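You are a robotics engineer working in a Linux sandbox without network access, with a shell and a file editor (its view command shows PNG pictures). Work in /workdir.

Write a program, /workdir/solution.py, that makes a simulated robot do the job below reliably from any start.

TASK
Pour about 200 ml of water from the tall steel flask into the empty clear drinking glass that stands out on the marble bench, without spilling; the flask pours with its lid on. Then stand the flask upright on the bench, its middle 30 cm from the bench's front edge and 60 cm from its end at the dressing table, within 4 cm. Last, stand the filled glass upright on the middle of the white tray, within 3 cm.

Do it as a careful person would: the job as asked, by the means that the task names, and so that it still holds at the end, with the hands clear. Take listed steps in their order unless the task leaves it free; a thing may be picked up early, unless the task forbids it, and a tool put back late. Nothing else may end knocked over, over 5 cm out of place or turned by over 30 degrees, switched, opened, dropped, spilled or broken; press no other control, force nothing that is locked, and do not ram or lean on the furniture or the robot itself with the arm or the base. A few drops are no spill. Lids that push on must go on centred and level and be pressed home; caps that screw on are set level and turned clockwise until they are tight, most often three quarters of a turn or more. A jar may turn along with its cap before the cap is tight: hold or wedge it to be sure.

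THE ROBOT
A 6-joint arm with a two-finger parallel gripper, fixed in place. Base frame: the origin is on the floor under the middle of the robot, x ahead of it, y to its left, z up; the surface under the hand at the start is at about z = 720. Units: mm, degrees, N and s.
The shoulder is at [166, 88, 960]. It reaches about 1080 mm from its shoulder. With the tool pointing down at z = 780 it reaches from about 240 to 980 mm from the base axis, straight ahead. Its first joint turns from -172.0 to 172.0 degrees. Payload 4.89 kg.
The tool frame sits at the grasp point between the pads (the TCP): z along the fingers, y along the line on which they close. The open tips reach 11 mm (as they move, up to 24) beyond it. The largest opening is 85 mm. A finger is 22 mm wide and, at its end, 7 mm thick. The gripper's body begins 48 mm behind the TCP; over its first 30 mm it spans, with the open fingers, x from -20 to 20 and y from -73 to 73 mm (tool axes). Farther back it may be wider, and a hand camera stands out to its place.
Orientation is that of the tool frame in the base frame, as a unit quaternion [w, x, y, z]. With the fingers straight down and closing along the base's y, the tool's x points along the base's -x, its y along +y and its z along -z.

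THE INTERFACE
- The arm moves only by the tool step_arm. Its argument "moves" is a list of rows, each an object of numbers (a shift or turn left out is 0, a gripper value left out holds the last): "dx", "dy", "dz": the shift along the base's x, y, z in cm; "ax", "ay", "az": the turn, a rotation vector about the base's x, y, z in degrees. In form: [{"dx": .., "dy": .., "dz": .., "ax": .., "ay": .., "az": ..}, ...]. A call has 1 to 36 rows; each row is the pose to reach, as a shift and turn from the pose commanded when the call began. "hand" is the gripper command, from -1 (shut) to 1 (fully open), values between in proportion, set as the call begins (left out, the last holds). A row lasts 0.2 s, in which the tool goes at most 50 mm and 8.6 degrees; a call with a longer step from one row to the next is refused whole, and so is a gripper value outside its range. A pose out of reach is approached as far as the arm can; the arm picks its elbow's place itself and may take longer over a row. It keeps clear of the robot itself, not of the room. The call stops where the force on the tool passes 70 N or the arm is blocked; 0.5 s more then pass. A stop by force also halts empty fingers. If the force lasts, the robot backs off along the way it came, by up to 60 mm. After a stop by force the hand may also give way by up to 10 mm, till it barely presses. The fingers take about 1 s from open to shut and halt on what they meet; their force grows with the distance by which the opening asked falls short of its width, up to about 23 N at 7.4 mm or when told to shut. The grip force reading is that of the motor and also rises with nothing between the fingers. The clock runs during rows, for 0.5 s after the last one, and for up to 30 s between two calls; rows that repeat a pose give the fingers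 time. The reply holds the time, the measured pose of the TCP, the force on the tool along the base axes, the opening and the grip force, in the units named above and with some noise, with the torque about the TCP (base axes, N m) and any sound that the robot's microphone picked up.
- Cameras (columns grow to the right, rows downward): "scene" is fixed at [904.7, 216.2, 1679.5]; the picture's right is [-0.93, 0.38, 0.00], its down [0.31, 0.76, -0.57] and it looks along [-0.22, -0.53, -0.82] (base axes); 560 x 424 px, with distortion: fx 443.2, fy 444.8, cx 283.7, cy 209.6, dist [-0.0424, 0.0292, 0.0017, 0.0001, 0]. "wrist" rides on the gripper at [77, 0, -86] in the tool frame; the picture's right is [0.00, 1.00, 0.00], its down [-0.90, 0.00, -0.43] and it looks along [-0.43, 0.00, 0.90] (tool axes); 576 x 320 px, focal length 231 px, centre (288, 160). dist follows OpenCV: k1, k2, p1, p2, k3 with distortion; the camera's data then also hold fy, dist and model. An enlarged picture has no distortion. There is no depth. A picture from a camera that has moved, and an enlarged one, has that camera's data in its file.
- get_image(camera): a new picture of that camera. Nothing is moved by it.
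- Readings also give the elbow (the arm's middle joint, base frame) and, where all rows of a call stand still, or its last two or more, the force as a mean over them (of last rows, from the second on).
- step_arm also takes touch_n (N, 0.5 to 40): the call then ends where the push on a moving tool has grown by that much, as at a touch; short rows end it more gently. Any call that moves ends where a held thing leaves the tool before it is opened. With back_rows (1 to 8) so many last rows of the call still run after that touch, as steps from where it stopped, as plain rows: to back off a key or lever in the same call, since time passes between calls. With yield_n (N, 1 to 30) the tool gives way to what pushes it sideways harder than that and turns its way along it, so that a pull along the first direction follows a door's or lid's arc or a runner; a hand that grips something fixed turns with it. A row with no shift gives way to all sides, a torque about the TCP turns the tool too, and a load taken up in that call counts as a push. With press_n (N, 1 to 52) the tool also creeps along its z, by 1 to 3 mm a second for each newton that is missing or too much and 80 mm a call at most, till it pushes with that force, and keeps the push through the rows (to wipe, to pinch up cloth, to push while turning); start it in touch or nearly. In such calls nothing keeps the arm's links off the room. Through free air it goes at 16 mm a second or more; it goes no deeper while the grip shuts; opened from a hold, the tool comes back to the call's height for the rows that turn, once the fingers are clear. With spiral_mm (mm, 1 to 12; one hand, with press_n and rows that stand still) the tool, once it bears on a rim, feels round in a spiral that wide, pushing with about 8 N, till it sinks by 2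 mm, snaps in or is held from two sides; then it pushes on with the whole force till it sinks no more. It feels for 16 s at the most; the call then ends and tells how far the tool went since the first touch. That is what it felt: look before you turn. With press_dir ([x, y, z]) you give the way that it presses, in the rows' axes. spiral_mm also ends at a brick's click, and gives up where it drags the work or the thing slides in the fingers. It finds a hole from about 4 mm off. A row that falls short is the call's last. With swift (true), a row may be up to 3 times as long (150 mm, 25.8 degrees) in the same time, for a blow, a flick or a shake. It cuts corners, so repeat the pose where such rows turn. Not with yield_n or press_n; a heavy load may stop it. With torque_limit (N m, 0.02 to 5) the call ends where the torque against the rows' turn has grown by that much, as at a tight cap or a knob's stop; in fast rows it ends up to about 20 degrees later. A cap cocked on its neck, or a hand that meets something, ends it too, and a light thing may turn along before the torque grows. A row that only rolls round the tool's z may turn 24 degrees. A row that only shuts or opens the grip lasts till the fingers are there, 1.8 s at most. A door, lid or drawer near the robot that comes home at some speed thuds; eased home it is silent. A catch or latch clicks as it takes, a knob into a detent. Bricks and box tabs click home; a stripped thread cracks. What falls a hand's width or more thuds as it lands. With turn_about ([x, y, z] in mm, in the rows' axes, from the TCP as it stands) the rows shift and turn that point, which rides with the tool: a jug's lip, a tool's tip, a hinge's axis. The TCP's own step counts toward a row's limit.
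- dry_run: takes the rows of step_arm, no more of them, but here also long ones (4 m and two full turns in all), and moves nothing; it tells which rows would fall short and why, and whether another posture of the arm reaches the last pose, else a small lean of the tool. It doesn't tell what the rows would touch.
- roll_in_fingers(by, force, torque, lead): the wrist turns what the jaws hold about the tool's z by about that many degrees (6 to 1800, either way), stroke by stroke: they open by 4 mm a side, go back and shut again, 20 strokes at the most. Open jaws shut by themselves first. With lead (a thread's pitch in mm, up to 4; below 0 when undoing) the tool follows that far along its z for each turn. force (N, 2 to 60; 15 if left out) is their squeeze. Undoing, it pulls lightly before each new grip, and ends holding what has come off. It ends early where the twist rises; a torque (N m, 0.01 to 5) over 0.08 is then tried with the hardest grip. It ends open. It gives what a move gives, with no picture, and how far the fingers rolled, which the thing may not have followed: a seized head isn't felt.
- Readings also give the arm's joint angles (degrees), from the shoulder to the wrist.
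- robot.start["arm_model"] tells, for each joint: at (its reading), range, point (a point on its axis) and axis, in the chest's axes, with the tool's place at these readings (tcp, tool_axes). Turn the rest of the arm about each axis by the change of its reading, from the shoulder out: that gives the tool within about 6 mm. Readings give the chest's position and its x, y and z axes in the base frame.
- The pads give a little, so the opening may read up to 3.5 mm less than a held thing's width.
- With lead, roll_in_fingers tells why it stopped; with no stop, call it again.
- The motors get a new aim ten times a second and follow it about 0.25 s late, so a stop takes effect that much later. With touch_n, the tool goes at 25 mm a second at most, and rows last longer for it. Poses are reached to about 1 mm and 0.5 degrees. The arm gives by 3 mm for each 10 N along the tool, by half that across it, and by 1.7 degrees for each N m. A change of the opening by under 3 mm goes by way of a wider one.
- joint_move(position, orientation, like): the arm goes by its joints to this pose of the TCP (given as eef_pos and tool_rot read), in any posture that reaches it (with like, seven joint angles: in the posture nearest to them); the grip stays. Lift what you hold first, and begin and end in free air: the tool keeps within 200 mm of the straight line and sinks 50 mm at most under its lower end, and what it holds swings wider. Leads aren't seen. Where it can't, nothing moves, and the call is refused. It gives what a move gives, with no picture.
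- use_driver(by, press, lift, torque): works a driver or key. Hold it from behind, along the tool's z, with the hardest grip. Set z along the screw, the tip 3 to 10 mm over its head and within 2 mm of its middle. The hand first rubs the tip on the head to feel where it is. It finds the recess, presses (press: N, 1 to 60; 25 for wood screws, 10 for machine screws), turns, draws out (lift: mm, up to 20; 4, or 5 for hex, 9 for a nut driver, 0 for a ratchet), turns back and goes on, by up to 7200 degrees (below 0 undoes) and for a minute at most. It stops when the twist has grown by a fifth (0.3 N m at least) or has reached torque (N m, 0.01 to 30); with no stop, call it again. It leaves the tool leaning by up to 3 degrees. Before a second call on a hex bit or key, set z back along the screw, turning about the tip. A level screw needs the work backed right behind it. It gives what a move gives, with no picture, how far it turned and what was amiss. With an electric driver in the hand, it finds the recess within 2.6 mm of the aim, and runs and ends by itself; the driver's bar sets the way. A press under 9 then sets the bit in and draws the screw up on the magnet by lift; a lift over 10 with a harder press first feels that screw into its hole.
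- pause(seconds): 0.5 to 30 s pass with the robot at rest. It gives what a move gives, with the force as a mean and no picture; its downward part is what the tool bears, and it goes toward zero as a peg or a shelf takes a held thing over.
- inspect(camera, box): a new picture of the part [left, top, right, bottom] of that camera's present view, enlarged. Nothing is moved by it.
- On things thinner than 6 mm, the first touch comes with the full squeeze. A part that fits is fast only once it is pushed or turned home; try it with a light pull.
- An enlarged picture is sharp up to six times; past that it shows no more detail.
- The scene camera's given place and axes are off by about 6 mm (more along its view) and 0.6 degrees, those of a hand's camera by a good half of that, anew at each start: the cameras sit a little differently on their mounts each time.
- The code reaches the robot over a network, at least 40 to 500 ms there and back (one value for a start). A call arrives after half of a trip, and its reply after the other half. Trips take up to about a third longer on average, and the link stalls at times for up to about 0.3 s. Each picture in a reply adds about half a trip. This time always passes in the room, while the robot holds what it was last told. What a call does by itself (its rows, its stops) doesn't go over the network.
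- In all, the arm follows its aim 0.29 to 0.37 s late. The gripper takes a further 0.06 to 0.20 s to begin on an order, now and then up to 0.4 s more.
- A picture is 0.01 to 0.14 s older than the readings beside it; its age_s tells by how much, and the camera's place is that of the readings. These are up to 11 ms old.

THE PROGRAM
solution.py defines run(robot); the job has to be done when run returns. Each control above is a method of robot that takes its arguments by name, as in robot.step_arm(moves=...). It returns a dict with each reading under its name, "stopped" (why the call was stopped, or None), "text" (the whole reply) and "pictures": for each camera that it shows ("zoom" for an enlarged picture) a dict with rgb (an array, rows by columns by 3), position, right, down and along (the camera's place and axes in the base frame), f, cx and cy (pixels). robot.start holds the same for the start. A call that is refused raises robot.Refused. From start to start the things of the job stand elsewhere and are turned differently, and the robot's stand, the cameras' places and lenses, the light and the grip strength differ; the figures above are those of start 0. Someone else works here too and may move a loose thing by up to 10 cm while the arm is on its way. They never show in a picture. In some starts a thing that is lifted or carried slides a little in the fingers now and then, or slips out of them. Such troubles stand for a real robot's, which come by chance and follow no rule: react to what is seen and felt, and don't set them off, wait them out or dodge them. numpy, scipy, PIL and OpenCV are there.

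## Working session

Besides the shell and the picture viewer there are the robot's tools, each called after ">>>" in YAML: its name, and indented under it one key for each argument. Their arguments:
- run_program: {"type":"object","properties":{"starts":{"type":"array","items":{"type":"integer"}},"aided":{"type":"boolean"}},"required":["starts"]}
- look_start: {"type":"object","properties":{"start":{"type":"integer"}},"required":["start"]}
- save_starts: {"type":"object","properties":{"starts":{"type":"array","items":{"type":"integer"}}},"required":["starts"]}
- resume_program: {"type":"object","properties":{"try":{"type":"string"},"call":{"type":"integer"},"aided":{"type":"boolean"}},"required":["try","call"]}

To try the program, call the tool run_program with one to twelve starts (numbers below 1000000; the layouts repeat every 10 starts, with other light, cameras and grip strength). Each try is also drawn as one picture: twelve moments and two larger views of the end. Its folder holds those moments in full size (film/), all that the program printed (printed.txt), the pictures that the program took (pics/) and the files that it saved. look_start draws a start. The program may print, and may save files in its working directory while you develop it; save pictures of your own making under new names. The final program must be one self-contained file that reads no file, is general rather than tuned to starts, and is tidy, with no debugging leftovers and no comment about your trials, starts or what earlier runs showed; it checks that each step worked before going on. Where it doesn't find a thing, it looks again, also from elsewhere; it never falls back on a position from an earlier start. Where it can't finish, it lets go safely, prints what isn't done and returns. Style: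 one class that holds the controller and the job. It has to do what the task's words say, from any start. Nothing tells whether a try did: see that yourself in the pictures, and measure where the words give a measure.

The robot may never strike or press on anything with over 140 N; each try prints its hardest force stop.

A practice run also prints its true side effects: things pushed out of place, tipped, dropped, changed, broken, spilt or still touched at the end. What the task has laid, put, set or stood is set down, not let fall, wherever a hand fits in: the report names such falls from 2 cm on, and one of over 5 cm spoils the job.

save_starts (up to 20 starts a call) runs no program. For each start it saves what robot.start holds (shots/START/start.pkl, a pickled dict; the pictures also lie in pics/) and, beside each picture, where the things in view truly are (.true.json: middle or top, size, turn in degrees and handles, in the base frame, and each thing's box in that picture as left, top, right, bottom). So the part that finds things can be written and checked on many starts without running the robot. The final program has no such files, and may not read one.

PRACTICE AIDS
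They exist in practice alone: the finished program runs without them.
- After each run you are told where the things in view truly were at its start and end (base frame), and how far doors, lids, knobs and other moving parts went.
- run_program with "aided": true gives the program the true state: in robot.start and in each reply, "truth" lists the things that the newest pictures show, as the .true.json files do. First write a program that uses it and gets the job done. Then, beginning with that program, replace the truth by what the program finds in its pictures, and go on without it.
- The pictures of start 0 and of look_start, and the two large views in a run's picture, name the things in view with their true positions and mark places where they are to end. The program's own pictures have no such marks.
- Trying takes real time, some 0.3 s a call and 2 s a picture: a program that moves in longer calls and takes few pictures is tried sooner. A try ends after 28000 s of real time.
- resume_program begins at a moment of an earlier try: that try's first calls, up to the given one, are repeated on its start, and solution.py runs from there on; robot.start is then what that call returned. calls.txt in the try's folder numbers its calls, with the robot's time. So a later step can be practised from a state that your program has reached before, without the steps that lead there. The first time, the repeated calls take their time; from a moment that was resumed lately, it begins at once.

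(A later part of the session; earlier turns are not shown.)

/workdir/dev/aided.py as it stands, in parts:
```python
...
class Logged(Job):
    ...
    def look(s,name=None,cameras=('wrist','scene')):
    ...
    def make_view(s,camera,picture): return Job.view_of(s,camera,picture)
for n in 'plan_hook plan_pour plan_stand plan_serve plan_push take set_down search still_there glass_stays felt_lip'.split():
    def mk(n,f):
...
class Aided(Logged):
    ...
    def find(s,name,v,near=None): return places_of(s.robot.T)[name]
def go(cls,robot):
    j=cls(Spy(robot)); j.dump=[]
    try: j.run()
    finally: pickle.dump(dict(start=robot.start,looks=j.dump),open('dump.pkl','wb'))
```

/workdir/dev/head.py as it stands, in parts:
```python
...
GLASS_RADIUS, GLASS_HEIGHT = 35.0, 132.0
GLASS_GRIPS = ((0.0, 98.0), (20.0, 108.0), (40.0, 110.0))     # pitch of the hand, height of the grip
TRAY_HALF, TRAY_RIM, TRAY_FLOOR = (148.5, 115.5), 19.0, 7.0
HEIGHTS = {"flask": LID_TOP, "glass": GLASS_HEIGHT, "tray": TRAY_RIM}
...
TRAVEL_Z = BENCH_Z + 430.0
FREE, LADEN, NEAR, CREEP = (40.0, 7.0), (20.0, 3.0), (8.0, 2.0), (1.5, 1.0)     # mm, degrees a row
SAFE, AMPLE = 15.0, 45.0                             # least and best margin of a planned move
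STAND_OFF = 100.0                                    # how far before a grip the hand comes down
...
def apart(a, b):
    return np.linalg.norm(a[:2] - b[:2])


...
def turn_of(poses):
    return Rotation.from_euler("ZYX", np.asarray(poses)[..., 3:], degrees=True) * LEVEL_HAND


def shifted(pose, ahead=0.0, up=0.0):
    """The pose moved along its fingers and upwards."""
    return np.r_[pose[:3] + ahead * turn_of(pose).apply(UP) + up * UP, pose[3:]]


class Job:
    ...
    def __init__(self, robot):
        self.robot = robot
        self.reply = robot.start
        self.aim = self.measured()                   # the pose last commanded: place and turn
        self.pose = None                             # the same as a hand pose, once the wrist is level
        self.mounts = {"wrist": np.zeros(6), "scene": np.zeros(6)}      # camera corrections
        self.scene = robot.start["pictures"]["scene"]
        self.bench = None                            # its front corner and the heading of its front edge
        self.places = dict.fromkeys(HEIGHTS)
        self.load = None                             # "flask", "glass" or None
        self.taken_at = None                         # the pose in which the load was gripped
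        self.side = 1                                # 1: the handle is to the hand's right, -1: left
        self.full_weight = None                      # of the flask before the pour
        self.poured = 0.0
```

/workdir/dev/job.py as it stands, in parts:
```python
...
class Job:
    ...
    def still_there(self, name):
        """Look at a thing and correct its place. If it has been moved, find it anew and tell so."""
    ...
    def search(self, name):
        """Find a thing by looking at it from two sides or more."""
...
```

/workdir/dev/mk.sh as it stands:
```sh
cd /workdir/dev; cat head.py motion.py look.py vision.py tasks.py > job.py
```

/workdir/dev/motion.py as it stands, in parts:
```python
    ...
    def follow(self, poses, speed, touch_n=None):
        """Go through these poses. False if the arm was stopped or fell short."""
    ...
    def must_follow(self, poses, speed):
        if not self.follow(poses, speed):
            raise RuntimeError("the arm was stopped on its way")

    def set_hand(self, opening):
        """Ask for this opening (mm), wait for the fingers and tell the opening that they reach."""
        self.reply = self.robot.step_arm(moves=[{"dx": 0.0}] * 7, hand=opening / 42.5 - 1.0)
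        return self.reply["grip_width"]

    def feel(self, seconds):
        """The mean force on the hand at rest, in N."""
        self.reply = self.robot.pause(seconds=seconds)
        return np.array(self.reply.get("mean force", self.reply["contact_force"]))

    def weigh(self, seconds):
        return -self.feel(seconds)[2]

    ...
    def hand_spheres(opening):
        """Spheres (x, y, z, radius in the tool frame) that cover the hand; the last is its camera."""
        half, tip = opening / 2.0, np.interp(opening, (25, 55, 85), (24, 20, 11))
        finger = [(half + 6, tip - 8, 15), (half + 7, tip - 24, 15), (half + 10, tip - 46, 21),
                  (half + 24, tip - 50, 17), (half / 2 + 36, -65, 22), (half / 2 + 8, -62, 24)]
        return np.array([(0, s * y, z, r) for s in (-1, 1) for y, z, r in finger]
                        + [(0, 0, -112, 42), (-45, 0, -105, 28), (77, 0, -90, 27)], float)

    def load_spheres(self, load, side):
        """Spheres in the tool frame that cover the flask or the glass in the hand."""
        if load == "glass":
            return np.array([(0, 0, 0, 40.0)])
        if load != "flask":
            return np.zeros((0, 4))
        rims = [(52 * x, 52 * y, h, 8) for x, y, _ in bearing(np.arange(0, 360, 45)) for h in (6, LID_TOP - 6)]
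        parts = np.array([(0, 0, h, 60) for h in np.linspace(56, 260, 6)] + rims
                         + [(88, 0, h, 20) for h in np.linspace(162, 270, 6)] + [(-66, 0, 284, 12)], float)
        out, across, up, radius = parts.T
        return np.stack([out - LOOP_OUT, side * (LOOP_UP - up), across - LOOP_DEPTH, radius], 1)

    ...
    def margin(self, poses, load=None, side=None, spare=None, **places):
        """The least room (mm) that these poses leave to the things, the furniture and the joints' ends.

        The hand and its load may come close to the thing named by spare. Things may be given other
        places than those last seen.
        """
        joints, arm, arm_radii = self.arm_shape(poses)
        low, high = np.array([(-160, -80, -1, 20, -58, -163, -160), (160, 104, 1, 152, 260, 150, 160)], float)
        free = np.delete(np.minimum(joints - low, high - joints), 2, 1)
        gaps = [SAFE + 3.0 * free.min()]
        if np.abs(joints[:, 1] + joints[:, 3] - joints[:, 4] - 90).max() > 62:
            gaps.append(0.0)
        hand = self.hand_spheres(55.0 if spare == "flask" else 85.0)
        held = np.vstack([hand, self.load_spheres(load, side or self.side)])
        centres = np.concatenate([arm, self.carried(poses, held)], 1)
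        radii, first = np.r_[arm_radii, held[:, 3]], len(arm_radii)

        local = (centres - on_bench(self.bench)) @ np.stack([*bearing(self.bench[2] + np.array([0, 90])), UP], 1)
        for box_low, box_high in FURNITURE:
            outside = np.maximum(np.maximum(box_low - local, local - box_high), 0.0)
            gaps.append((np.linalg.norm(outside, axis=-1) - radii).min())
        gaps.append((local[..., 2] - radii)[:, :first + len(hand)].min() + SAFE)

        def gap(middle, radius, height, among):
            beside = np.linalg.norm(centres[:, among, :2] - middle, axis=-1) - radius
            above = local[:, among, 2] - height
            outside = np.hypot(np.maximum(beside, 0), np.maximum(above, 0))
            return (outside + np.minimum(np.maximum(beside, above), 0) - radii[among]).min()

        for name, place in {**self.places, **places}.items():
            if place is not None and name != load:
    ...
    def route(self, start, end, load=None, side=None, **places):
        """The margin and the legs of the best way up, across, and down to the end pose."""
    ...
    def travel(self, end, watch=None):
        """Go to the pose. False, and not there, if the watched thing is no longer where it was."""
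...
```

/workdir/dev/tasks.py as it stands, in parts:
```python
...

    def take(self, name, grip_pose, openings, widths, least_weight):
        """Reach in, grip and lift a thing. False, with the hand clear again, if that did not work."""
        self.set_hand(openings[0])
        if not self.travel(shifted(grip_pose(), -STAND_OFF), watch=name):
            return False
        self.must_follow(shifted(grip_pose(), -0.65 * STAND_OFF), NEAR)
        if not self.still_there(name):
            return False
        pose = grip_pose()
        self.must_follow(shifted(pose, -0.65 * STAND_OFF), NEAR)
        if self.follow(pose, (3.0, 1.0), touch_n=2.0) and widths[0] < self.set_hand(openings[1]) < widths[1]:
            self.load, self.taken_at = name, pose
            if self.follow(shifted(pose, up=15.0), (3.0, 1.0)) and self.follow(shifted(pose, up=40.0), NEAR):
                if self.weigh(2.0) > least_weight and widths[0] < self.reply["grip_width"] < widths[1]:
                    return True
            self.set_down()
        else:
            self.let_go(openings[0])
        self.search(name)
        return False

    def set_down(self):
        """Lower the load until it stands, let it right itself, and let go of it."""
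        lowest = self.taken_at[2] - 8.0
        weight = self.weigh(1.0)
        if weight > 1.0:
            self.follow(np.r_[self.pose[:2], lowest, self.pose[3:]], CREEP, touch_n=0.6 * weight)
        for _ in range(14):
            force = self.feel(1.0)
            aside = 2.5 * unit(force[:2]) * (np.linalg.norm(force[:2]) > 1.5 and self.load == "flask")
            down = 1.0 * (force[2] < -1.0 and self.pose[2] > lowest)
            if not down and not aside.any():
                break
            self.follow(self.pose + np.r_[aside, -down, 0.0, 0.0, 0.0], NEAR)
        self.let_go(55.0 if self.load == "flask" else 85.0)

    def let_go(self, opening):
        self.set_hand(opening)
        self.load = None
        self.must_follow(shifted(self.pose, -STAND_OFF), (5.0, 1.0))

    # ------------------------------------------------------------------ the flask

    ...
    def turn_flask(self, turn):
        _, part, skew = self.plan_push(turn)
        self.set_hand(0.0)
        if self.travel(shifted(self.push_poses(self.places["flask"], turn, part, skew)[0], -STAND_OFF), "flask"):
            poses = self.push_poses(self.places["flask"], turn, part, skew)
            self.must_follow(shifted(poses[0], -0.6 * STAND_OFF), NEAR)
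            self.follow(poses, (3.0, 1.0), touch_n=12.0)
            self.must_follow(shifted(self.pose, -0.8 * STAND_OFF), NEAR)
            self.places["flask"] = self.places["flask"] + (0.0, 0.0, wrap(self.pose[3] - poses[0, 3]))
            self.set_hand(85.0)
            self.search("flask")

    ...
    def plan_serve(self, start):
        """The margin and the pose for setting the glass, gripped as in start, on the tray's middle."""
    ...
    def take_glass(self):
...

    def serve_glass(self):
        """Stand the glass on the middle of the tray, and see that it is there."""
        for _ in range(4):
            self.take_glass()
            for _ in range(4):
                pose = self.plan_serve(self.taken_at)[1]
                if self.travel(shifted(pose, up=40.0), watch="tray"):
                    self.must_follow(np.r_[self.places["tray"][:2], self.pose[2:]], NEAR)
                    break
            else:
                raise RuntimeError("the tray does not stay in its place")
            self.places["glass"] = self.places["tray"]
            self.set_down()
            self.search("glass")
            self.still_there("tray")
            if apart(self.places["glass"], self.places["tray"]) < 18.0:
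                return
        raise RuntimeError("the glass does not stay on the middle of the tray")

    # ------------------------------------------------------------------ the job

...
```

View /tmp/m.png

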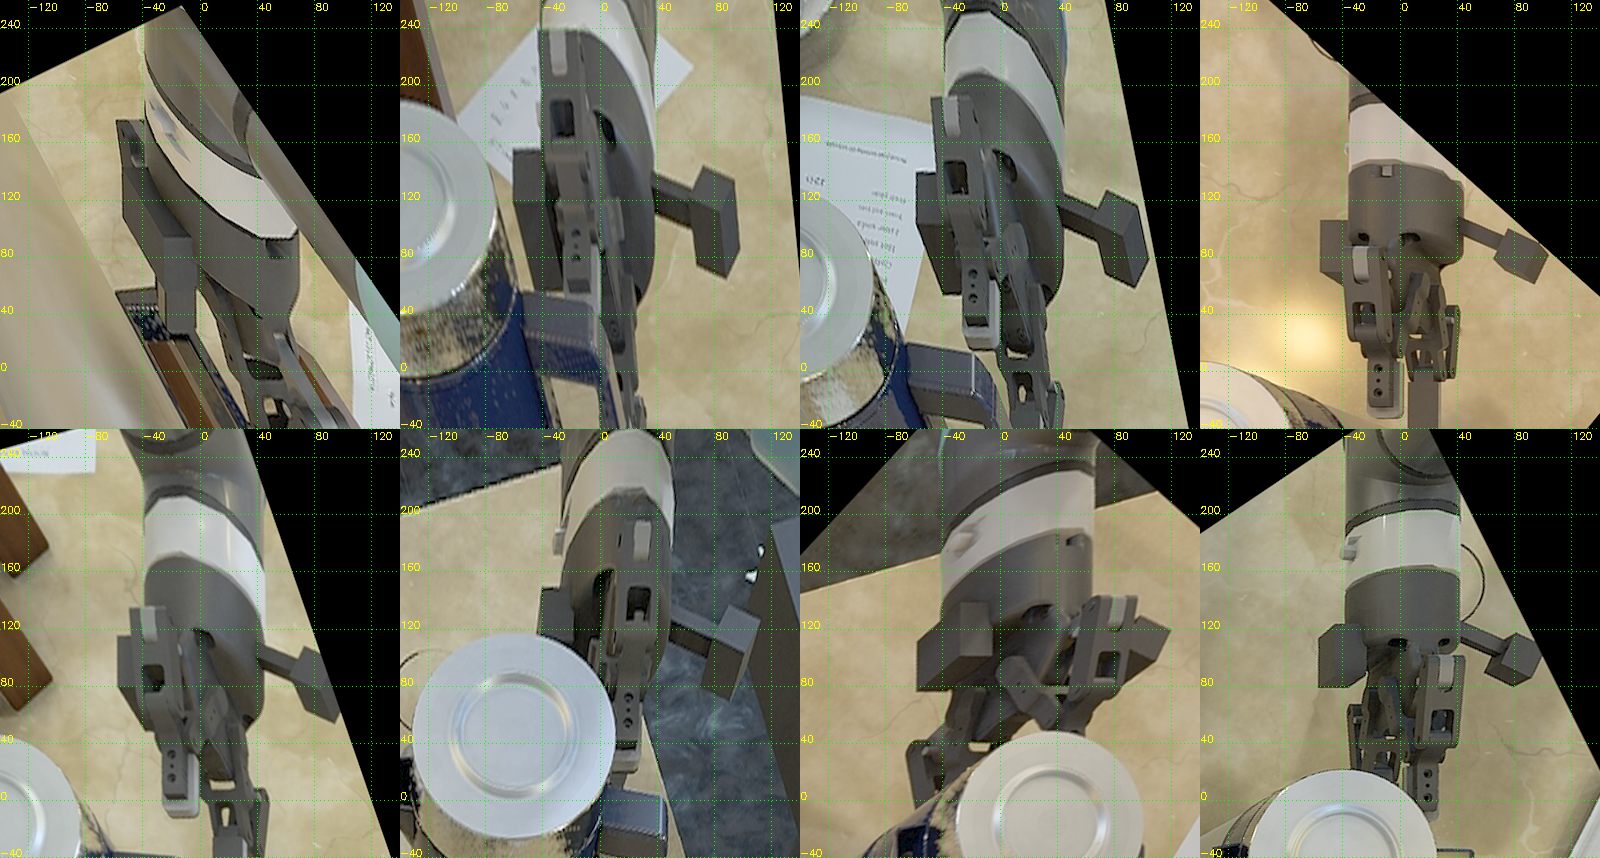

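```bash
cd /workdir/dev; python - <<'E'
s=open('head.py').read()
s=s.replace('''GLASS_GRIPS = ((0.0, 98.0), (20.0, 108.0), (40.0, 110.0))     # pitch of the hand, height of the grip
TRAY_HALF, TRAY_RIM, TRAY_FLOOR = (148.5, 115.5), 19.0, 7.0''','''GLASS_TAPER = 0.09                                   # its width grows by so much for each mm of height
GLASS_GRIPS = ((15.0, 64.0), (0.0, 80.0), (30.0, 70.0))       # pitch of the hand, height of the grip
TRAY_HALF, TRAY_RIM, TRAY_FLOOR = (148.5, 115.5), 19.0, 4.0
LIFT = 32.0                                          # a thing is lifted so far off what it stands on''')
open('head.py','w').write(s)
s=open('motion.py').read()
s=s.replace('(-45, 0, -105, 28), (77, 0, -90, 27)','(-38, 0, -97, 25), (77, 0, -90, 27)')
s=s.replace('[(-160, -80, -1, 20, -58, -163, -160), (160, 104, 1, 152, 260, 150, 160)]','[(-100, -80, -1, 20, -58, -163, -160), (100, 104, 1, 152, 260, 150, 160)]')
s=s.replace('''        hand = self.hand_spheres(55.0 if spare == "flask" else 85.0)
        held = np.vstack([hand, self.load_spheres(load, side or self.side)])
''','''        held = np.vstack([self.hand_spheres(55.0 if spare == "flask" else 85.0),
                          self.load_spheres(load, side or self.side)])
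''').replace('''        gaps.append((local[..., 2] - radii)[:, :first + len(hand)].min() + SAFE)
''','')
s=s.replace('''        if load == "glass":
            return np.array([(0, 0, 0, 40.0)])''','''        if load == "glass":
            return np.array([(0, 0, 0, 40.0), (45, 0, -10, 44.0)])''')
open('motion.py','w').write(s)
s=open('tasks.py').read()
s=s.replace('up=40.0','up=LIFT').replace('up=30.0','up=LIFT')
a=s.index('    def take(self'); b=s.index('    # ------------------------------------------------------------------ the flask')
s=s[:a]+'''    def take(self, name, grip_pose, openings, widths, least_weight):
        """Reach in, grip and lift a thing. False, with the hand clear again, if that did not work."""
        self.set_hand(openings[0])
        if not self.travel(shifted(grip_pose(), -STAND_OFF), watch=name):
            return False
        self.must_follow(shifted(grip_pose(), -0.65 * STAND_OFF), NEAR)
        if not self.still_there(name):
            return False
        pose = grip_pose()
        self.must_follow(shifted(pose, -0.65 * STAND_OFF), NEAR)
        if self.follow(pose, GENTLE, touch_n=2.0) and widths[0] < self.set_hand(openings[1]) < widths[1]:
            self.load, self.taken_at, self.held_width = name, pose, self.reply["grip_width"]
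            self.follow(shifted(pose, up=LIFT), GENTLE)
            if self.weigh(2.0) > least_weight and abs(self.reply["grip_width"] - self.held_width) < 2.5:
                return True
            self.set_down()
        else:
            self.let_go(openings[0])
        self.search(name)
        return False

    def set_down(self):
        """Lower the load until it stands, and let go of it."""
        weight = self.weigh(1.0)
        if weight > 1.0:
            self.follow(np.r_[self.pose[:2], self.taken_at[2] - 8.0, self.pose[3:]], CREEP, touch_n=0.6 * weight)
            for _ in range(8):
                if self.weigh(1.0) < 0.4 * weight:
                    break
                self.follow(shifted(self.pose, up=-1.0), NEAR)
        self.let_go(55.0 if self.load == "flask" else 85.0)

    def let_go(self, opening):
        """Open the grip and draw back, first giving way to a handle that leans on the fingers."""
        self.set_hand(opening)
        self.load = None
        across, ahead = turn_of(self.pose).apply([(1, 0, 0), (0, 0, 1)])
        clear, way = self.pose[:3] @ ahead - STAND_OFF, 0.0
        for _ in range(30):
            push = self.feel(1.0) @ across
            if abs(push) > 0.7 or way:
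                step, way = np.sign(push if abs(push) > 0.7 else way), np.sign(push) * (abs(push) > 0.7)
                self.follow(self.pose + np.r_[2.0 * step * across, 0.0, 0.0, 0.0], NEAR)
            elif self.follow(shifted(self.pose, clear - self.pose[:3] @ ahead), GENTLE, touch_n=1.5):
                return
        raise RuntimeError("the fingers do not come free")

'''+s[b:]
s=s.replace('(3.0, 1.0), touch_n=12.0','GENTLE, touch_n=12.0')
a=s.index('    def serve_glass'); b=s.index('    # ------------------------------------------------------------------ the job')
s=s[:a]+'''    def carry_glass(self, end):
        """Carry the glass to the pose by short stretches, raising it by as much as it slides down in the fingers."""
        room, legs = self.route(self.pose, end, "glass")
        if room < SAFE / 3:
            raise RuntimeError("there is no free way for the glass")
        path = np.vstack(legs)
        stretch = np.cumsum(np.linalg.norm(np.diff(path, axis=0), axis=1)) // 20.0
        raised = 0.0
        for pose in path[1:][np.r_[np.diff(stretch) > 0, True]]:
            for _ in range(6):
                arrived = self.follow(shifted(pose, up=raised), (5.0, 1.5), touch_n=2.0)
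                wider = self.reply["grip_width"] - self.held_width
                if wider < -8.0:
                    return False
                if wider > 0.45 or not arrived and abs(self.weigh(1.0) - self.held_weight) > 1.5:
                    slid = np.clip(wider / GLASS_TAPER, 8.0, LIFT)
                    self.held_width, raised = self.reply["grip_width"], raised + slid
                    self.follow(shifted(self.pose, up=slid), GENTLE)
                elif arrived:
                    break
            else:
                raise RuntimeError("the glass meets something on its way")
        return True

    def bring_glass(self):
        """Carry the glass over the tray's middle. False if it slips out on the way."""
        for _ in range(5):
            pose = self.plan_serve(self.taken_at)[1]
            if not self.carry_glass(np.r_[pose[:2], self.pose[2], pose[3:]]):
                return False
            self.places["tray"] = self.find("tray", self.look("tray"), self.places["tray"])
            if self.places["tray"] is None:
                self.places["tray"] = pose[:3]
                self.carry_glass(np.r_[self.taken_at[:2], self.pose[2], self.taken_at[3:]])
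                return False
            if apart(self.places["tray"], pose) < 6.0:
                return True
        raise RuntimeError("the tray does not stay in its place")

    def serve_glass(self):
        """Stand the glass on the middle of the tray, and see that it is there."""
        for _ in range(4):
            self.take_glass()
            self.bring_glass()
            self.places["glass"] = np.r_[self.pose[:2], 0.0]
            self.set_down()
            self.search("glass")
            self.still_there("tray")
            if apart(self.places["glass"], self.places["tray"]) < 18.0:
                return
        raise RuntimeError("the glass does not stay on the middle of the tray")

'''+s[b:]
s=s.replace('''            if self.weigh(2.0) > least_weight and abs''','''            self.held_weight = self.weigh(2.0)
            if self.held_weight > least_weight and abs''')
open('tasks.py','w').write(s)
s=open('head.py').read()
s=s.replace('''FREE, LADEN, NEAR, CREEP = (40.0, 7.0), (20.0, 3.0), (8.0, 2.0), (1.5, 1.0)     # mm, degrees a row''','''FREE, LADEN, NEAR, GENTLE, CREEP = (40, 7), (20, 3), (8, 2), (3, 1), (1.5, 1)     # mm and degrees a row''')
s=s.replace('''        self.side = 1 ''','''        self.held_width = self.held_weight = None    # the opening and the weight of that grip
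        self.side = 1 ''')
open('head.py','w').write(s)
s=open('aided.py').read().replace("take set_down search","take set_down carry_glass bring_glass search"); open('aided.py','w').write(s)
E
sh mk.sh; python fake.py 0 1 2 3 4 5 6 7 8 9 | grep -E "^[0-9]|serve|Done|Stop|hook"; cat > ../solution.py <<'E'
import sys; sys.path.insert(0,'/workdir/dev')
import aided
def run(robot): aided.go(aided.Aided,robot)
E
```

```text
0
    plan_hook 0.4s [1, 10]
    plan_hook 0.3s [1, 0]
    plan_serve 0.1s [38.0, [1027.0, -339.0, 804.0, 320.0, 0.0, 0.0]]
Done: 192 ml poured, the flask at its place, the glass on the tray.
1
    plan_hook 0.6s [-1, -20]
    plan_hook 0.2s [-1, 0]
    plan_serve 0.1s [45.0, [879.0, -300.0, 788.0, 340.0, 15.0, 0.0]]
Done: 192 ml poured, the flask at its place, the glass on the tray.
2
    plan_hook 0.7s [-1, -30]
    plan_hook 0.3s [-1, 0]
    plan_serve 0.1s [45.0, [838.0, -262.0, 788.0, 320.0, 15.0, 0.0]]
Done: 192 ml poured, the flask at its place, the glass on the tray.
3
    plan_hook 0.2s [1, 0]
    plan_serve 0.1s [33.0, [998.0, -433.0, 804.0, 320.0, 0.0, 0.0]]
Done: 192 ml poured, the flask at its place, the glass on the tray.
4
    plan_hook 0.3s [1, 0]
    plan_serve 0.1s [45.0, [907.0, 67.0, 788.0, 350.0, 15.0, 0.0]]
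Done: 192 ml poured, the flask at its place, the glass on the tray.
5
    plan_hook 0.4s [-1, -10]
    plan_hook 0.3s [-1, 0]
    plan_serve 0.1s [45.0, [821.0, 78.0, 804.0, 350.0, 0.0, 0.0]]
Done: 192 ml poured, the flask at its place, the glass on the tray.
6
    plan_hook 0.9s [1, -40]
    plan_hook 0.6s [1, -10]
    plan_hook 0.2s [1, 0]
    plan_serve 0.1s [45.0, [933.0, -270.0, 788.0, 310.0, 15.0, 0.0]]
Done: 192 ml poured, the flask at its place, the glass on the tray.
7
    plan_hook 0.3s [-1, 0]
    plan_serve 0.1s [45.0, [910.0, 171.0, 788.0, 340.0, 15.0, 0.0]]
Done: 192 ml poured, the flask at its place, the glass on the tray.
8
    plan_hook 0.3s [1, 0]
    plan_serve 0.1s [45.0, [945.0, -237.0, 788.0, 350.0, 15.0, 0.0]]
Done: 192 ml poured, the flask at its place, the glass on the tray.
9
    plan_hook 0.4s [-1, 0]
    plan_serve 0.1s [45.0, [700.0, 557.0, 788.0, 30.0, 15.0, 0.0]]
Done: 192 ml poured, the flask at its place, the glass on the tray.
```

```bash
cd /workdir/dev; ls -la; cat mk.sh; cat head.py; cat motion.py
```

```text
total 156
drwxr-xr-x 3 agent agent  4096 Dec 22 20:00 .
drwxr-xr-x 7 agent agent  4096 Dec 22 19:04 ..
drwxr-xr-x 2 agent agent  4096 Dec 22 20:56 __pycache__
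-rw-r--r-- 1 agent agent  3795 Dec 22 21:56 aided.py
-rw-r--r-- 1 agent agent  4511 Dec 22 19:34 base.py
-rw-r--r-- 1 agent agent  1123 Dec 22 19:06 cam.py
-rw-r--r-- 1 agent agent  3018 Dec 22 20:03 fake.py
-rw-r--r-- 1 agent agent  5656 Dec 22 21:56 head.py
-rw-r--r-- 1 agent agent 44400 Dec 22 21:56 job.py
-rw-r--r-- 1 agent agent  1895 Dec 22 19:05 kin.py
-rw-r--r-- 1 agent agent  5208 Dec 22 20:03 look.py
-rw-r--r-- 1 agent agent    75 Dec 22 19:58 mk.sh
-rw-r--r-- 1 agent agent   447 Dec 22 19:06 mont.py
-rw-r--r-- 1 agent agent 12995 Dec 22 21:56 motion.py
-rw-r--r-- 1 agent agent     1 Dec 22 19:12 n.txt
-rw-r--r-- 1 agent agent     2 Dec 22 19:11 t.txt
-rw-r--r-- 1 agent agent 19801 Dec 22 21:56 tasks.py
-rw-r--r-- 1 agent agent   534 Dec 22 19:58 truth.py
-rw-r--r-- 1 agent agent   740 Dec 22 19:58 vision.py
cd /workdir/dev; cat head.py motion.py look.py vision.py tasks.py > job.py
"""Pour a glass of water from the flask, stand the flask at its place, put the glass on the tray.

The flask is too wide for the jaws and too heavy for a pinch on its handle, so both fingers go
through the handle's loop from the side and spread. It is poured by rolling the wrist, and the
water is measured by the weight that the flask loses.

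A hand pose is [x, y, z, heading, pitch, roll] in mm and degrees. At pitch 0 and roll 0 the
fingers lie level along the heading, with the camera on top. A thing's place is [x, y, heading].
"""
import itertools

import cv2
import numpy as np
from scipy.optimize import least_squares
from scipy.spatial.transform import Rotation, Slerp

UP = np.array([0.0, 0.0, 1.0])
BENCH_Z = 720.0

# The job. The flask's place is given along the bench from its end, and in from its front edge.
POUR_ML = 200.0
FLASK_PLACE = (600.0, 300.0)
ML_PER_NEWTON = 101.9

# The flask: heights above its foot, and distances from its axis towards the handle.
FLASK_RADIUS, LID_RADIUS = 57.0, 58.5
COLLAR_FOOT, COLLAR_TOP, LID_TOP = 238.0, 292.0, 314.0
LOOP_OUT, LOOP_UP, LOOP_DEPTH = 79.0, 212.0, 8.0     # where the TCP sits in the handle's loop
LIP_FROM_TCP = (155.0, 78.0)                         # of the held flask: towards the spout, and up
FLASK_MIDDLE_OUT = 7.0
ML_PER_DEGREE = 90.0                                 # the most that one more degree of tilt pours
DRY_TILT = 60.0                                      # nothing runs out at this tilt
# Parts by which it can be turned: bearing from the handle, distance, height, half width, longest
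# stroke, and how far the flask walks outwards and sideways for each radian that it turns.
PUSH_PARTS = ((0.0, 88.0, 270.0, 12.5, 45.0, (35.0, 24.0)),
              (180.0, 66.0, 281.0, 10.0, 25.0, (26.0, 40.0)))

GLASS_RADIUS, GLASS_HEIGHT = 35.0, 132.0
GLASS_TAPER = 0.09                                   # its width grows by so much for each mm of height
GLASS_GRIPS = ((15.0, 64.0), (0.0, 80.0), (30.0, 70.0))       # pitch of the hand, height of the grip
TRAY_HALF, TRAY_RIM, TRAY_FLOOR = (148.5, 115.5), 19.0, 4.0
LIFT = 32.0                                          # a thing is lifted so far off what it stands on
HEIGHTS = {"flask": LID_TOP, "glass": GLASS_HEIGHT, "tray": TRAY_RIM}

# Fixed furniture as boxes in the bench's frame: wall, dressing table, television stand and set.
FURNITURE = np.array([[(-3000, 790, -720), (3000, 3000, 3000)],
                      [(-3000, 230, -720), (-25, 3000, 320)],
                      [(950, 390, -720), (3000, 3000, 220)],
                      [(1150, 200, -720), (3000, 3000, 900)]], float)

# The arm: where its first two axes meet, and its link lengths.
ARM_BASE = np.array([60.0, 0.0, 960.0])
UPPER_ARM, FOREARM, WRIST_SIDE, WRIST_LINK, TOOL_LENGTH = 425.0, 392.0, 134.0, 100.0, 242.0
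LEVEL_HAND = Rotation.from_matrix([[0, 0, 1], [0, -1, 0], [1, 0, 0]])
TRAVEL_Z = BENCH_Z + 430.0
FREE, LADEN, NEAR, GENTLE, CREEP = (40, 7), (20, 3), (8, 2), (3, 1), (1.5, 1)     # mm and degrees a row
SAFE, AMPLE = 15.0, 45.0                             # least and best margin of a planned move
STAND_OFF = 100.0                                    # how far before a grip the hand comes down
HEADINGS = np.arange(0.0, 360.0, 10.0)
# Views over the bench: bearing and reach of the hand, its heading from that bearing, pitch, roll.
SURVEY_Z = BENCH_Z + 510.0
STEEP_VIEWS = ((25, 500, -50, 85, 180), (-20, 500, 45, 85, 180))
SLANT_VIEWS = ((-22, 580, -10, 35, 0), (-10, 640, 25, 28, -35), (22, 660, -50, 35, 20), (18, 560, 0, 35, 0))


def unit(v):
    return v / np.maximum(np.linalg.norm(v, axis=-1, keepdims=True), 1e-9)


def bearing(degrees):
    """Level unit vectors for these headings."""
    a = np.radians(degrees)
    return np.stack([np.cos(a), np.sin(a), np.zeros_like(a)], -1)


def heading_of(v):
    return np.degrees(np.arctan2(v[..., 1], v[..., 0]))


def wrap(degrees, middle=0.0):
    return (degrees - middle + 180.0) % 360.0 - 180.0 + middle


def apart(a, b):
    return np.linalg.norm(a[:2] - b[:2])


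def on_bench(xy, height=0.0):
    xy = np.asarray(xy, float)[..., :2]
    return np.concatenate([xy, np.full(xy.shape[:-1] + (1,), BENCH_Z + height)], -1)


def turn_of(poses):
    return Rotation.from_euler("ZYX", np.asarray(poses)[..., 3:], degrees=True) * LEVEL_HAND


def shifted(pose, ahead=0.0, up=0.0):
    """The pose moved along its fingers and upwards."""
    return np.r_[pose[:3] + ahead * turn_of(pose).apply(UP) + up * UP, pose[3:]]


class Job:
    """The controller and the job. A step that cannot be done raises RuntimeError."""

    def __init__(self, robot):
        self.robot = robot
        self.reply = robot.start
        self.aim = self.measured()                   # the pose last commanded: place and turn
        self.pose = None                             # the same as a hand pose, once the wrist is level
        self.mounts = {"wrist": np.zeros(6), "scene": np.zeros(6)}      # camera corrections
        self.scene = robot.start["pictures"]["scene"]
        self.bench = None                            # its front corner and the heading of its front edge
        self.places = dict.fromkeys(HEIGHTS)
        self.load = None                             # "flask", "glass" or None
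        self.taken_at = None                         # the pose in which the load was gripped
        self.held_width = self.held_weight = None    # the opening and the weight of that grip
        self.side = 1                                # 1: the handle is to the hand's right, -1: left
        self.full_weight = None                      # of the flask before the pour
        self.poured = 0.0

    # ------------------------------------------------------------------ moving and feeling

    def measured(self):
        w, x, y, z = self.reply["tool_rot"]
        return np.array(self.reply["eef_pos"], float), Rotation.from_quat([x, y, z, w])

    def follow(self, poses, speed, touch_n=None):
        """Go through these poses. False if the arm was stopped or fell short."""
        poses = np.atleast_2d(poses)
        places = np.vstack([self.aim[0], poses[:, :3]])
        turns = Rotation.concatenate([self.aim[1], turn_of(poses)])
        cost = np.maximum(np.linalg.norm(np.diff(places, axis=0), axis=1) / speed[0],
                          np.degrees((turns[1:] * turns[:-1].inv()).magnitude()) / speed[1])
        due = np.r_[0.0, np.cumsum(cost + 1e-6)]

        def at(ticks):
            return np.stack([np.interp(ticks, due, column) for column in places.T], 1), Slerp(due, turns)(ticks)

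        ticks = np.linspace(0.0, due[-1], int(np.ceil(due[-1])) + 1)[1:]
        for call in np.array_split(ticks, (len(ticks) + 35) // 36):
            place, turn = at(call)
            rows = np.hstack([(place - self.aim[0]) / 10.0, (turn * self.aim[1].inv()).as_rotvec(degrees=True)])
            moves = [dict(zip(("dx", "dy", "dz", "ax", "ay", "az"), row)) for row in rows.tolist()]
            self.reply = self.robot.step_arm(moves=moves, **({"touch_n": touch_n} if touch_n else {}))
            self.aim = place[-1], turn[-1]
            if self.reply["stopped"] or np.linalg.norm(self.measured()[0] - place[-1]) > 12.0:
                self.aim = self.measured()
                if touch_n:                          # a touch leaves the commanded pose on the path
                    place, turn = at(np.linspace(0.0, due[-1], 400))
                    nearest = np.argmin(np.linalg.norm(place - self.aim[0], axis=1))
                    self.aim = place[nearest], turn[nearest]
                axes = (self.aim[1] * LEVEL_HAND.inv()).as_matrix()
                self.pose = np.r_[self.aim[0], heading_of(axes[:, 0]),
                                  np.degrees([-np.arcsin(axes[2, 0]), np.arctan2(axes[2, 1], axes[2, 2])])]
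                return False
        self.pose = poses[-1].copy()
        return True

    def must_follow(self, poses, speed):
        if not self.follow(poses, speed):
            raise RuntimeError("the arm was stopped on its way")

    def set_hand(self, opening):
        """Ask for this opening (mm), wait for the fingers and tell the opening that they reach."""
        self.reply = self.robot.step_arm(moves=[{"dx": 0.0}] * 7, hand=opening / 42.5 - 1.0)
        return self.reply["grip_width"]

    def feel(self, seconds):
        """The mean force on the hand at rest, in N."""
        self.reply = self.robot.pause(seconds=seconds)
        return np.array(self.reply.get("mean force", self.reply["contact_force"]))

    def weigh(self, seconds):
        return -self.feel(seconds)[2]

    # ------------------------------------------------------------------ the arm among the things

    @staticmethod
    def arm_shape(poses):
        """Joint angles for poses with the wrist above the hand, and spheres that cover the arm."""
        poses = np.atleast_2d(poses)
        ahead = turn_of(poses).apply(UP)
        wrist = poses[:, :3] - TOOL_LENGTH * ahead
        span = np.maximum(np.hypot(*(wrist - ARM_BASE)[:, :2].T), WRIST_SIDE + 1.0)
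        first = heading_of(wrist - ARM_BASE) - np.degrees(np.arcsin(WRIST_SIDE / span))
        out, left = bearing(first), bearing(first + 90.0)
        forward = np.sum(ahead * out, 1)
        lean = np.arctan2(-ahead[:, 2] * np.sign(forward), np.abs(forward) + 0.01)
        link = np.sin(lean)[:, None] * out + np.cos(lean)[:, None] * UP
        upper_wrist = wrist + WRIST_LINK * link
        radius, height = np.sum((upper_wrist - ARM_BASE) * out, 1), upper_wrist[:, 2] - ARM_BASE[2]
        bend = np.arccos(np.clip((radius ** 2 + height ** 2 - UPPER_ARM ** 2 - FOREARM ** 2)
                                 / (2 * UPPER_ARM * FOREARM), -1, 1))
        lift = np.arctan2(radius, height) - np.arctan2(FOREARM * np.sin(bend), UPPER_ARM + FOREARM * np.cos(bend))
        swing = np.arctan2(np.sum(ahead * left, 1), np.sum(ahead * np.cross(left, link), 1))
        joints = np.stack([first, np.degrees(lift), 0 * first, np.degrees(bend), np.degrees(lift + bend - lean) - 90,
                           wrap(np.degrees(swing) - 90), poses[:, 5]], 1)
        elbow = ARM_BASE + UPPER_ARM * (np.sin(lift)[:, None] * out + np.cos(lift)[:, None] * UP)
        lower_wrist = upper_wrist - WRIST_SIDE * left
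        links = ((ARM_BASE + WRIST_SIDE * left, elbow + WRIST_SIDE * left, 7, 60), (elbow, elbow + 60 * left, 2, 58),
                 (elbow, lower_wrist, 10, 42), (lower_wrist - 20 * left, upper_wrist, 4, 43),
                 (upper_wrist + 10 * link, wrist, 3, 43), (wrist - 20 * ahead, wrist + 100 * ahead, 4, 43))
        centres = np.concatenate([np.linspace(a, b, n, axis=1) for a, b, n, _ in links], 1)
        return joints, centres, np.concatenate([np.full(n, r, float) for _, _, n, r in links])

    @staticmethod
    def hand_spheres(opening):
        """Spheres (x, y, z, radius in the tool frame) that cover the hand; the last is its camera."""
        half, tip = opening / 2.0, np.interp(opening, (25, 55, 85), (24, 20, 11))
        finger = [(half + 6, tip - 8, 15), (half + 7, tip - 24, 15), (half + 10, tip - 46, 21),
                  (half + 24, tip - 50, 17), (half / 2 + 36, -65, 22), (half / 2 + 8, -62, 24)]
        return np.array([(0, s * y, z, r) for s in (-1, 1) for y, z, r in finger]
                        + [(0, 0, -112, 42), (-38, 0, -97, 25), (77, 0, -90, 27)], float)

    def load_spheres(self, load, side):
        """Spheres in the tool frame that cover the flask or the glass in the hand."""
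        if load == "glass":
            return np.array([(0, 0, 0, 40.0), (45, 0, -10, 44.0)])
        if load != "flask":
            return np.zeros((0, 4))
        rims = [(52 * x, 52 * y, h, 8) for x, y, _ in bearing(np.arange(0, 360, 45)) for h in (6, LID_TOP - 6)]
        parts = np.array([(0, 0, h, 60) for h in np.linspace(56, 260, 6)] + rims
                         + [(88, 0, h, 20) for h in np.linspace(162, 270, 6)] + [(-66, 0, 284, 12)], float)
        out, across, up, radius = parts.T
        return np.stack([out - LOOP_OUT, side * (LOOP_UP - up), across - LOOP_DEPTH, radius], 1)

    @staticmethod
    def carried(poses, spheres):
        poses = np.atleast_2d(poses)
        return poses[:, None, :3] + np.einsum("nij,kj->nki", turn_of(poses).as_matrix(), spheres[:, :3])

    @staticmethod
    def cylinders(name, place):
        """Upright cylinders (middle, radius, height) that cover a thing which the arm could knock over."""
        if name != "flask":
            return [(place[:2], GLASS_RADIUS + 1.0, GLASS_HEIGHT)] if name == "glass" else []
        handle = bearing(place[2])[:2]
        return [(place[:2], LID_RADIUS, LID_TOP), (place[:2] + 82 * handle, 27.0, 284.0),
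                (place[:2] - 62 * handle, 15.0, COLLAR_TOP)]

    def margin(self, poses, load=None, side=None, spare=None, **places):
        """The least room (mm) that these poses leave to the things, the furniture and the joints' ends.

        The hand and its load may come close to the thing named by spare. Things may be given other
        places than those last seen.
        """
        joints, arm, arm_radii = self.arm_shape(poses)
        low, high = np.array([(-100, -80, -1, 20, -58, -163, -160), (100, 104, 1, 152, 260, 150, 160)], float)
        free = np.delete(np.minimum(joints - low, high - joints), 2, 1)
        gaps = [SAFE + 3.0 * free.min()]
        if np.abs(joints[:, 1] + joints[:, 3] - joints[:, 4] - 90).max() > 62:
            gaps.append(0.0)
        held = np.vstack([self.hand_spheres(55.0 if spare == "flask" else 85.0),
                          self.load_spheres(load, side or self.side)])
        centres = np.concatenate([arm, self.carried(poses, held)], 1)
        radii, first = np.r_[arm_radii, held[:, 3]], len(arm_radii)

        local = (centres - on_bench(self.bench)) @ np.stack([*bearing(self.bench[2] + np.array([0, 90])), UP], 1)
        for box_low, box_high in FURNITURE:
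            outside = np.maximum(np.maximum(box_low - local, local - box_high), 0.0)
            gaps.append((np.linalg.norm(outside, axis=-1) - radii).min())

        def gap(middle, radius, height, among):
            beside = np.linalg.norm(centres[:, among, :2] - middle, axis=-1) - radius
            above = local[:, among, 2] - height
            outside = np.hypot(np.maximum(beside, 0), np.maximum(above, 0))
            return (outside + np.minimum(np.maximum(beside, above), 0) - radii[among]).min()

        for name, place in {**self.places, **places}.items():
            if place is not None and name != load:
                gaps += [gap(*part, slice(first if name == spare else None)) for part in self.cylinders(name, place)]
        gaps += [gap(*part, slice(first - 7, None)) for part in (((0, 0), 215.0, 90.0), (ARM_BASE[:2], 85.0, 310.0))]
        own = np.linalg.norm(centres[:, first:, None] - arm[:, None, :19], axis=-1)
        return min(*gaps, (own - radii[first:, None] - arm_radii[:19]).min(), AMPLE)

    @staticmethod
    def between(start, end, about_wrist=False, draw_in=0.0):
        """Poses from start to end: straight, or with the wrist on an arc round the robot."""
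        ends = np.array([start, end], float)
        ends[:, 3] = wrap(ends[:, 3], heading_of(ends[0, :2] + ends[1, :2] - 2 * ARM_BASE[:2]) + 60.0)
        poses = np.linspace(*ends, 25)
        if about_wrist:
            wrist = ends[:, :3] - TOOL_LENGTH * turn_of(ends).apply(UP) - ARM_BASE
            radius = np.linspace(*np.hypot(*wrist[:, :2].T), 25)
            radius += draw_in * (450.0 - radius) * np.sin(np.linspace(0, np.pi, 25))
            poses[:, :2] = (ARM_BASE + radius[:, None] * bearing(np.linspace(*heading_of(wrist), 25))
                            + TOOL_LENGTH * turn_of(poses).apply(UP))[:, :2]
        return poses

    def route(self, start, end, load=None, side=None, **places):
        """The margin and the legs of the best way up, across, and down to the end pose."""
        best = None
        for height in (BENCH_Z, TRAVEL_Z) if load == "glass" else (TRAVEL_Z,):
            pitch = start[4] if load else 0.0
            top = [np.r_[pose[:2], max(pose[2], height), pose[3], pitch, pose[5]] for pose in (start, end)]
            rise, descent = self.between(start, top[0]), self.between(top[1], end)
            most = self.margin(descent, load, side, **places)
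            for shape in ((False, 0.0), (True, 0.0), (True, 0.5), (True, 1.0)):
                across = self.between(*top, *shape)
                room = min(most, self.margin(across, load, side, **places))
                if best is None or room > best[0] + 2.0:
                    best = room, (rise, across, descent)
                if room >= most or most < 0:
                    break
            if best[0] >= SAFE:
                break
        return best

    def travel(self, end, watch=None):
        """Go to the pose. False, and not there, if the watched thing is no longer where it was."""
        room, (rise, across, descent) = self.route(self.pose, end, self.load)
        if room < SAFE / 3:
            raise RuntimeError("there is no free way")
        for leg in (rise, across):
            if np.abs(leg[-1] - leg[0]).max() > 0.5:
                self.must_follow(leg, LADEN if self.load else FREE)
        if np.abs(descent[-1] - descent[0]).max() > 0.5:
            if watch and not self.still_there(watch):
                return False
            if not self.follow(descent, LADEN, touch_n=4.0 if watch else None):
                self.must_follow(descent[0], LADEN)
                if not watch:
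                    raise RuntimeError("the arm met something on its way down")
                self.search(watch)
                return False
        return not watch or self.still_there(watch)

    def level_wrist(self, facing):
        """Change to the posture with the wrist above a level hand, high above the bench."""
        for turn, reach in itertools.product((0, -15, 15, -30), (620, 700)):
            pose = np.r_[bearing(facing + turn)[:2] * reach, SURVEY_Z + 50.0, facing + turn, 0.0, 0.0]
            x, y, z, w = turn_of(pose).as_quat().tolist()
            joints = self.arm_shape(pose)[0][0]
            try:
                self.reply = self.robot.joint_move(position=pose[:3].tolist(), orientation=[w, x, y, z],
                                                   like=joints.tolist())
            except self.robot.Refused:
                continue
            if np.abs(self.reply["joint angles"] - joints).max() < 20:
                self.aim = self.measured()
                return self.must_follow(pose, NEAR)
        raise RuntimeError("the arm could not level its hand")
```

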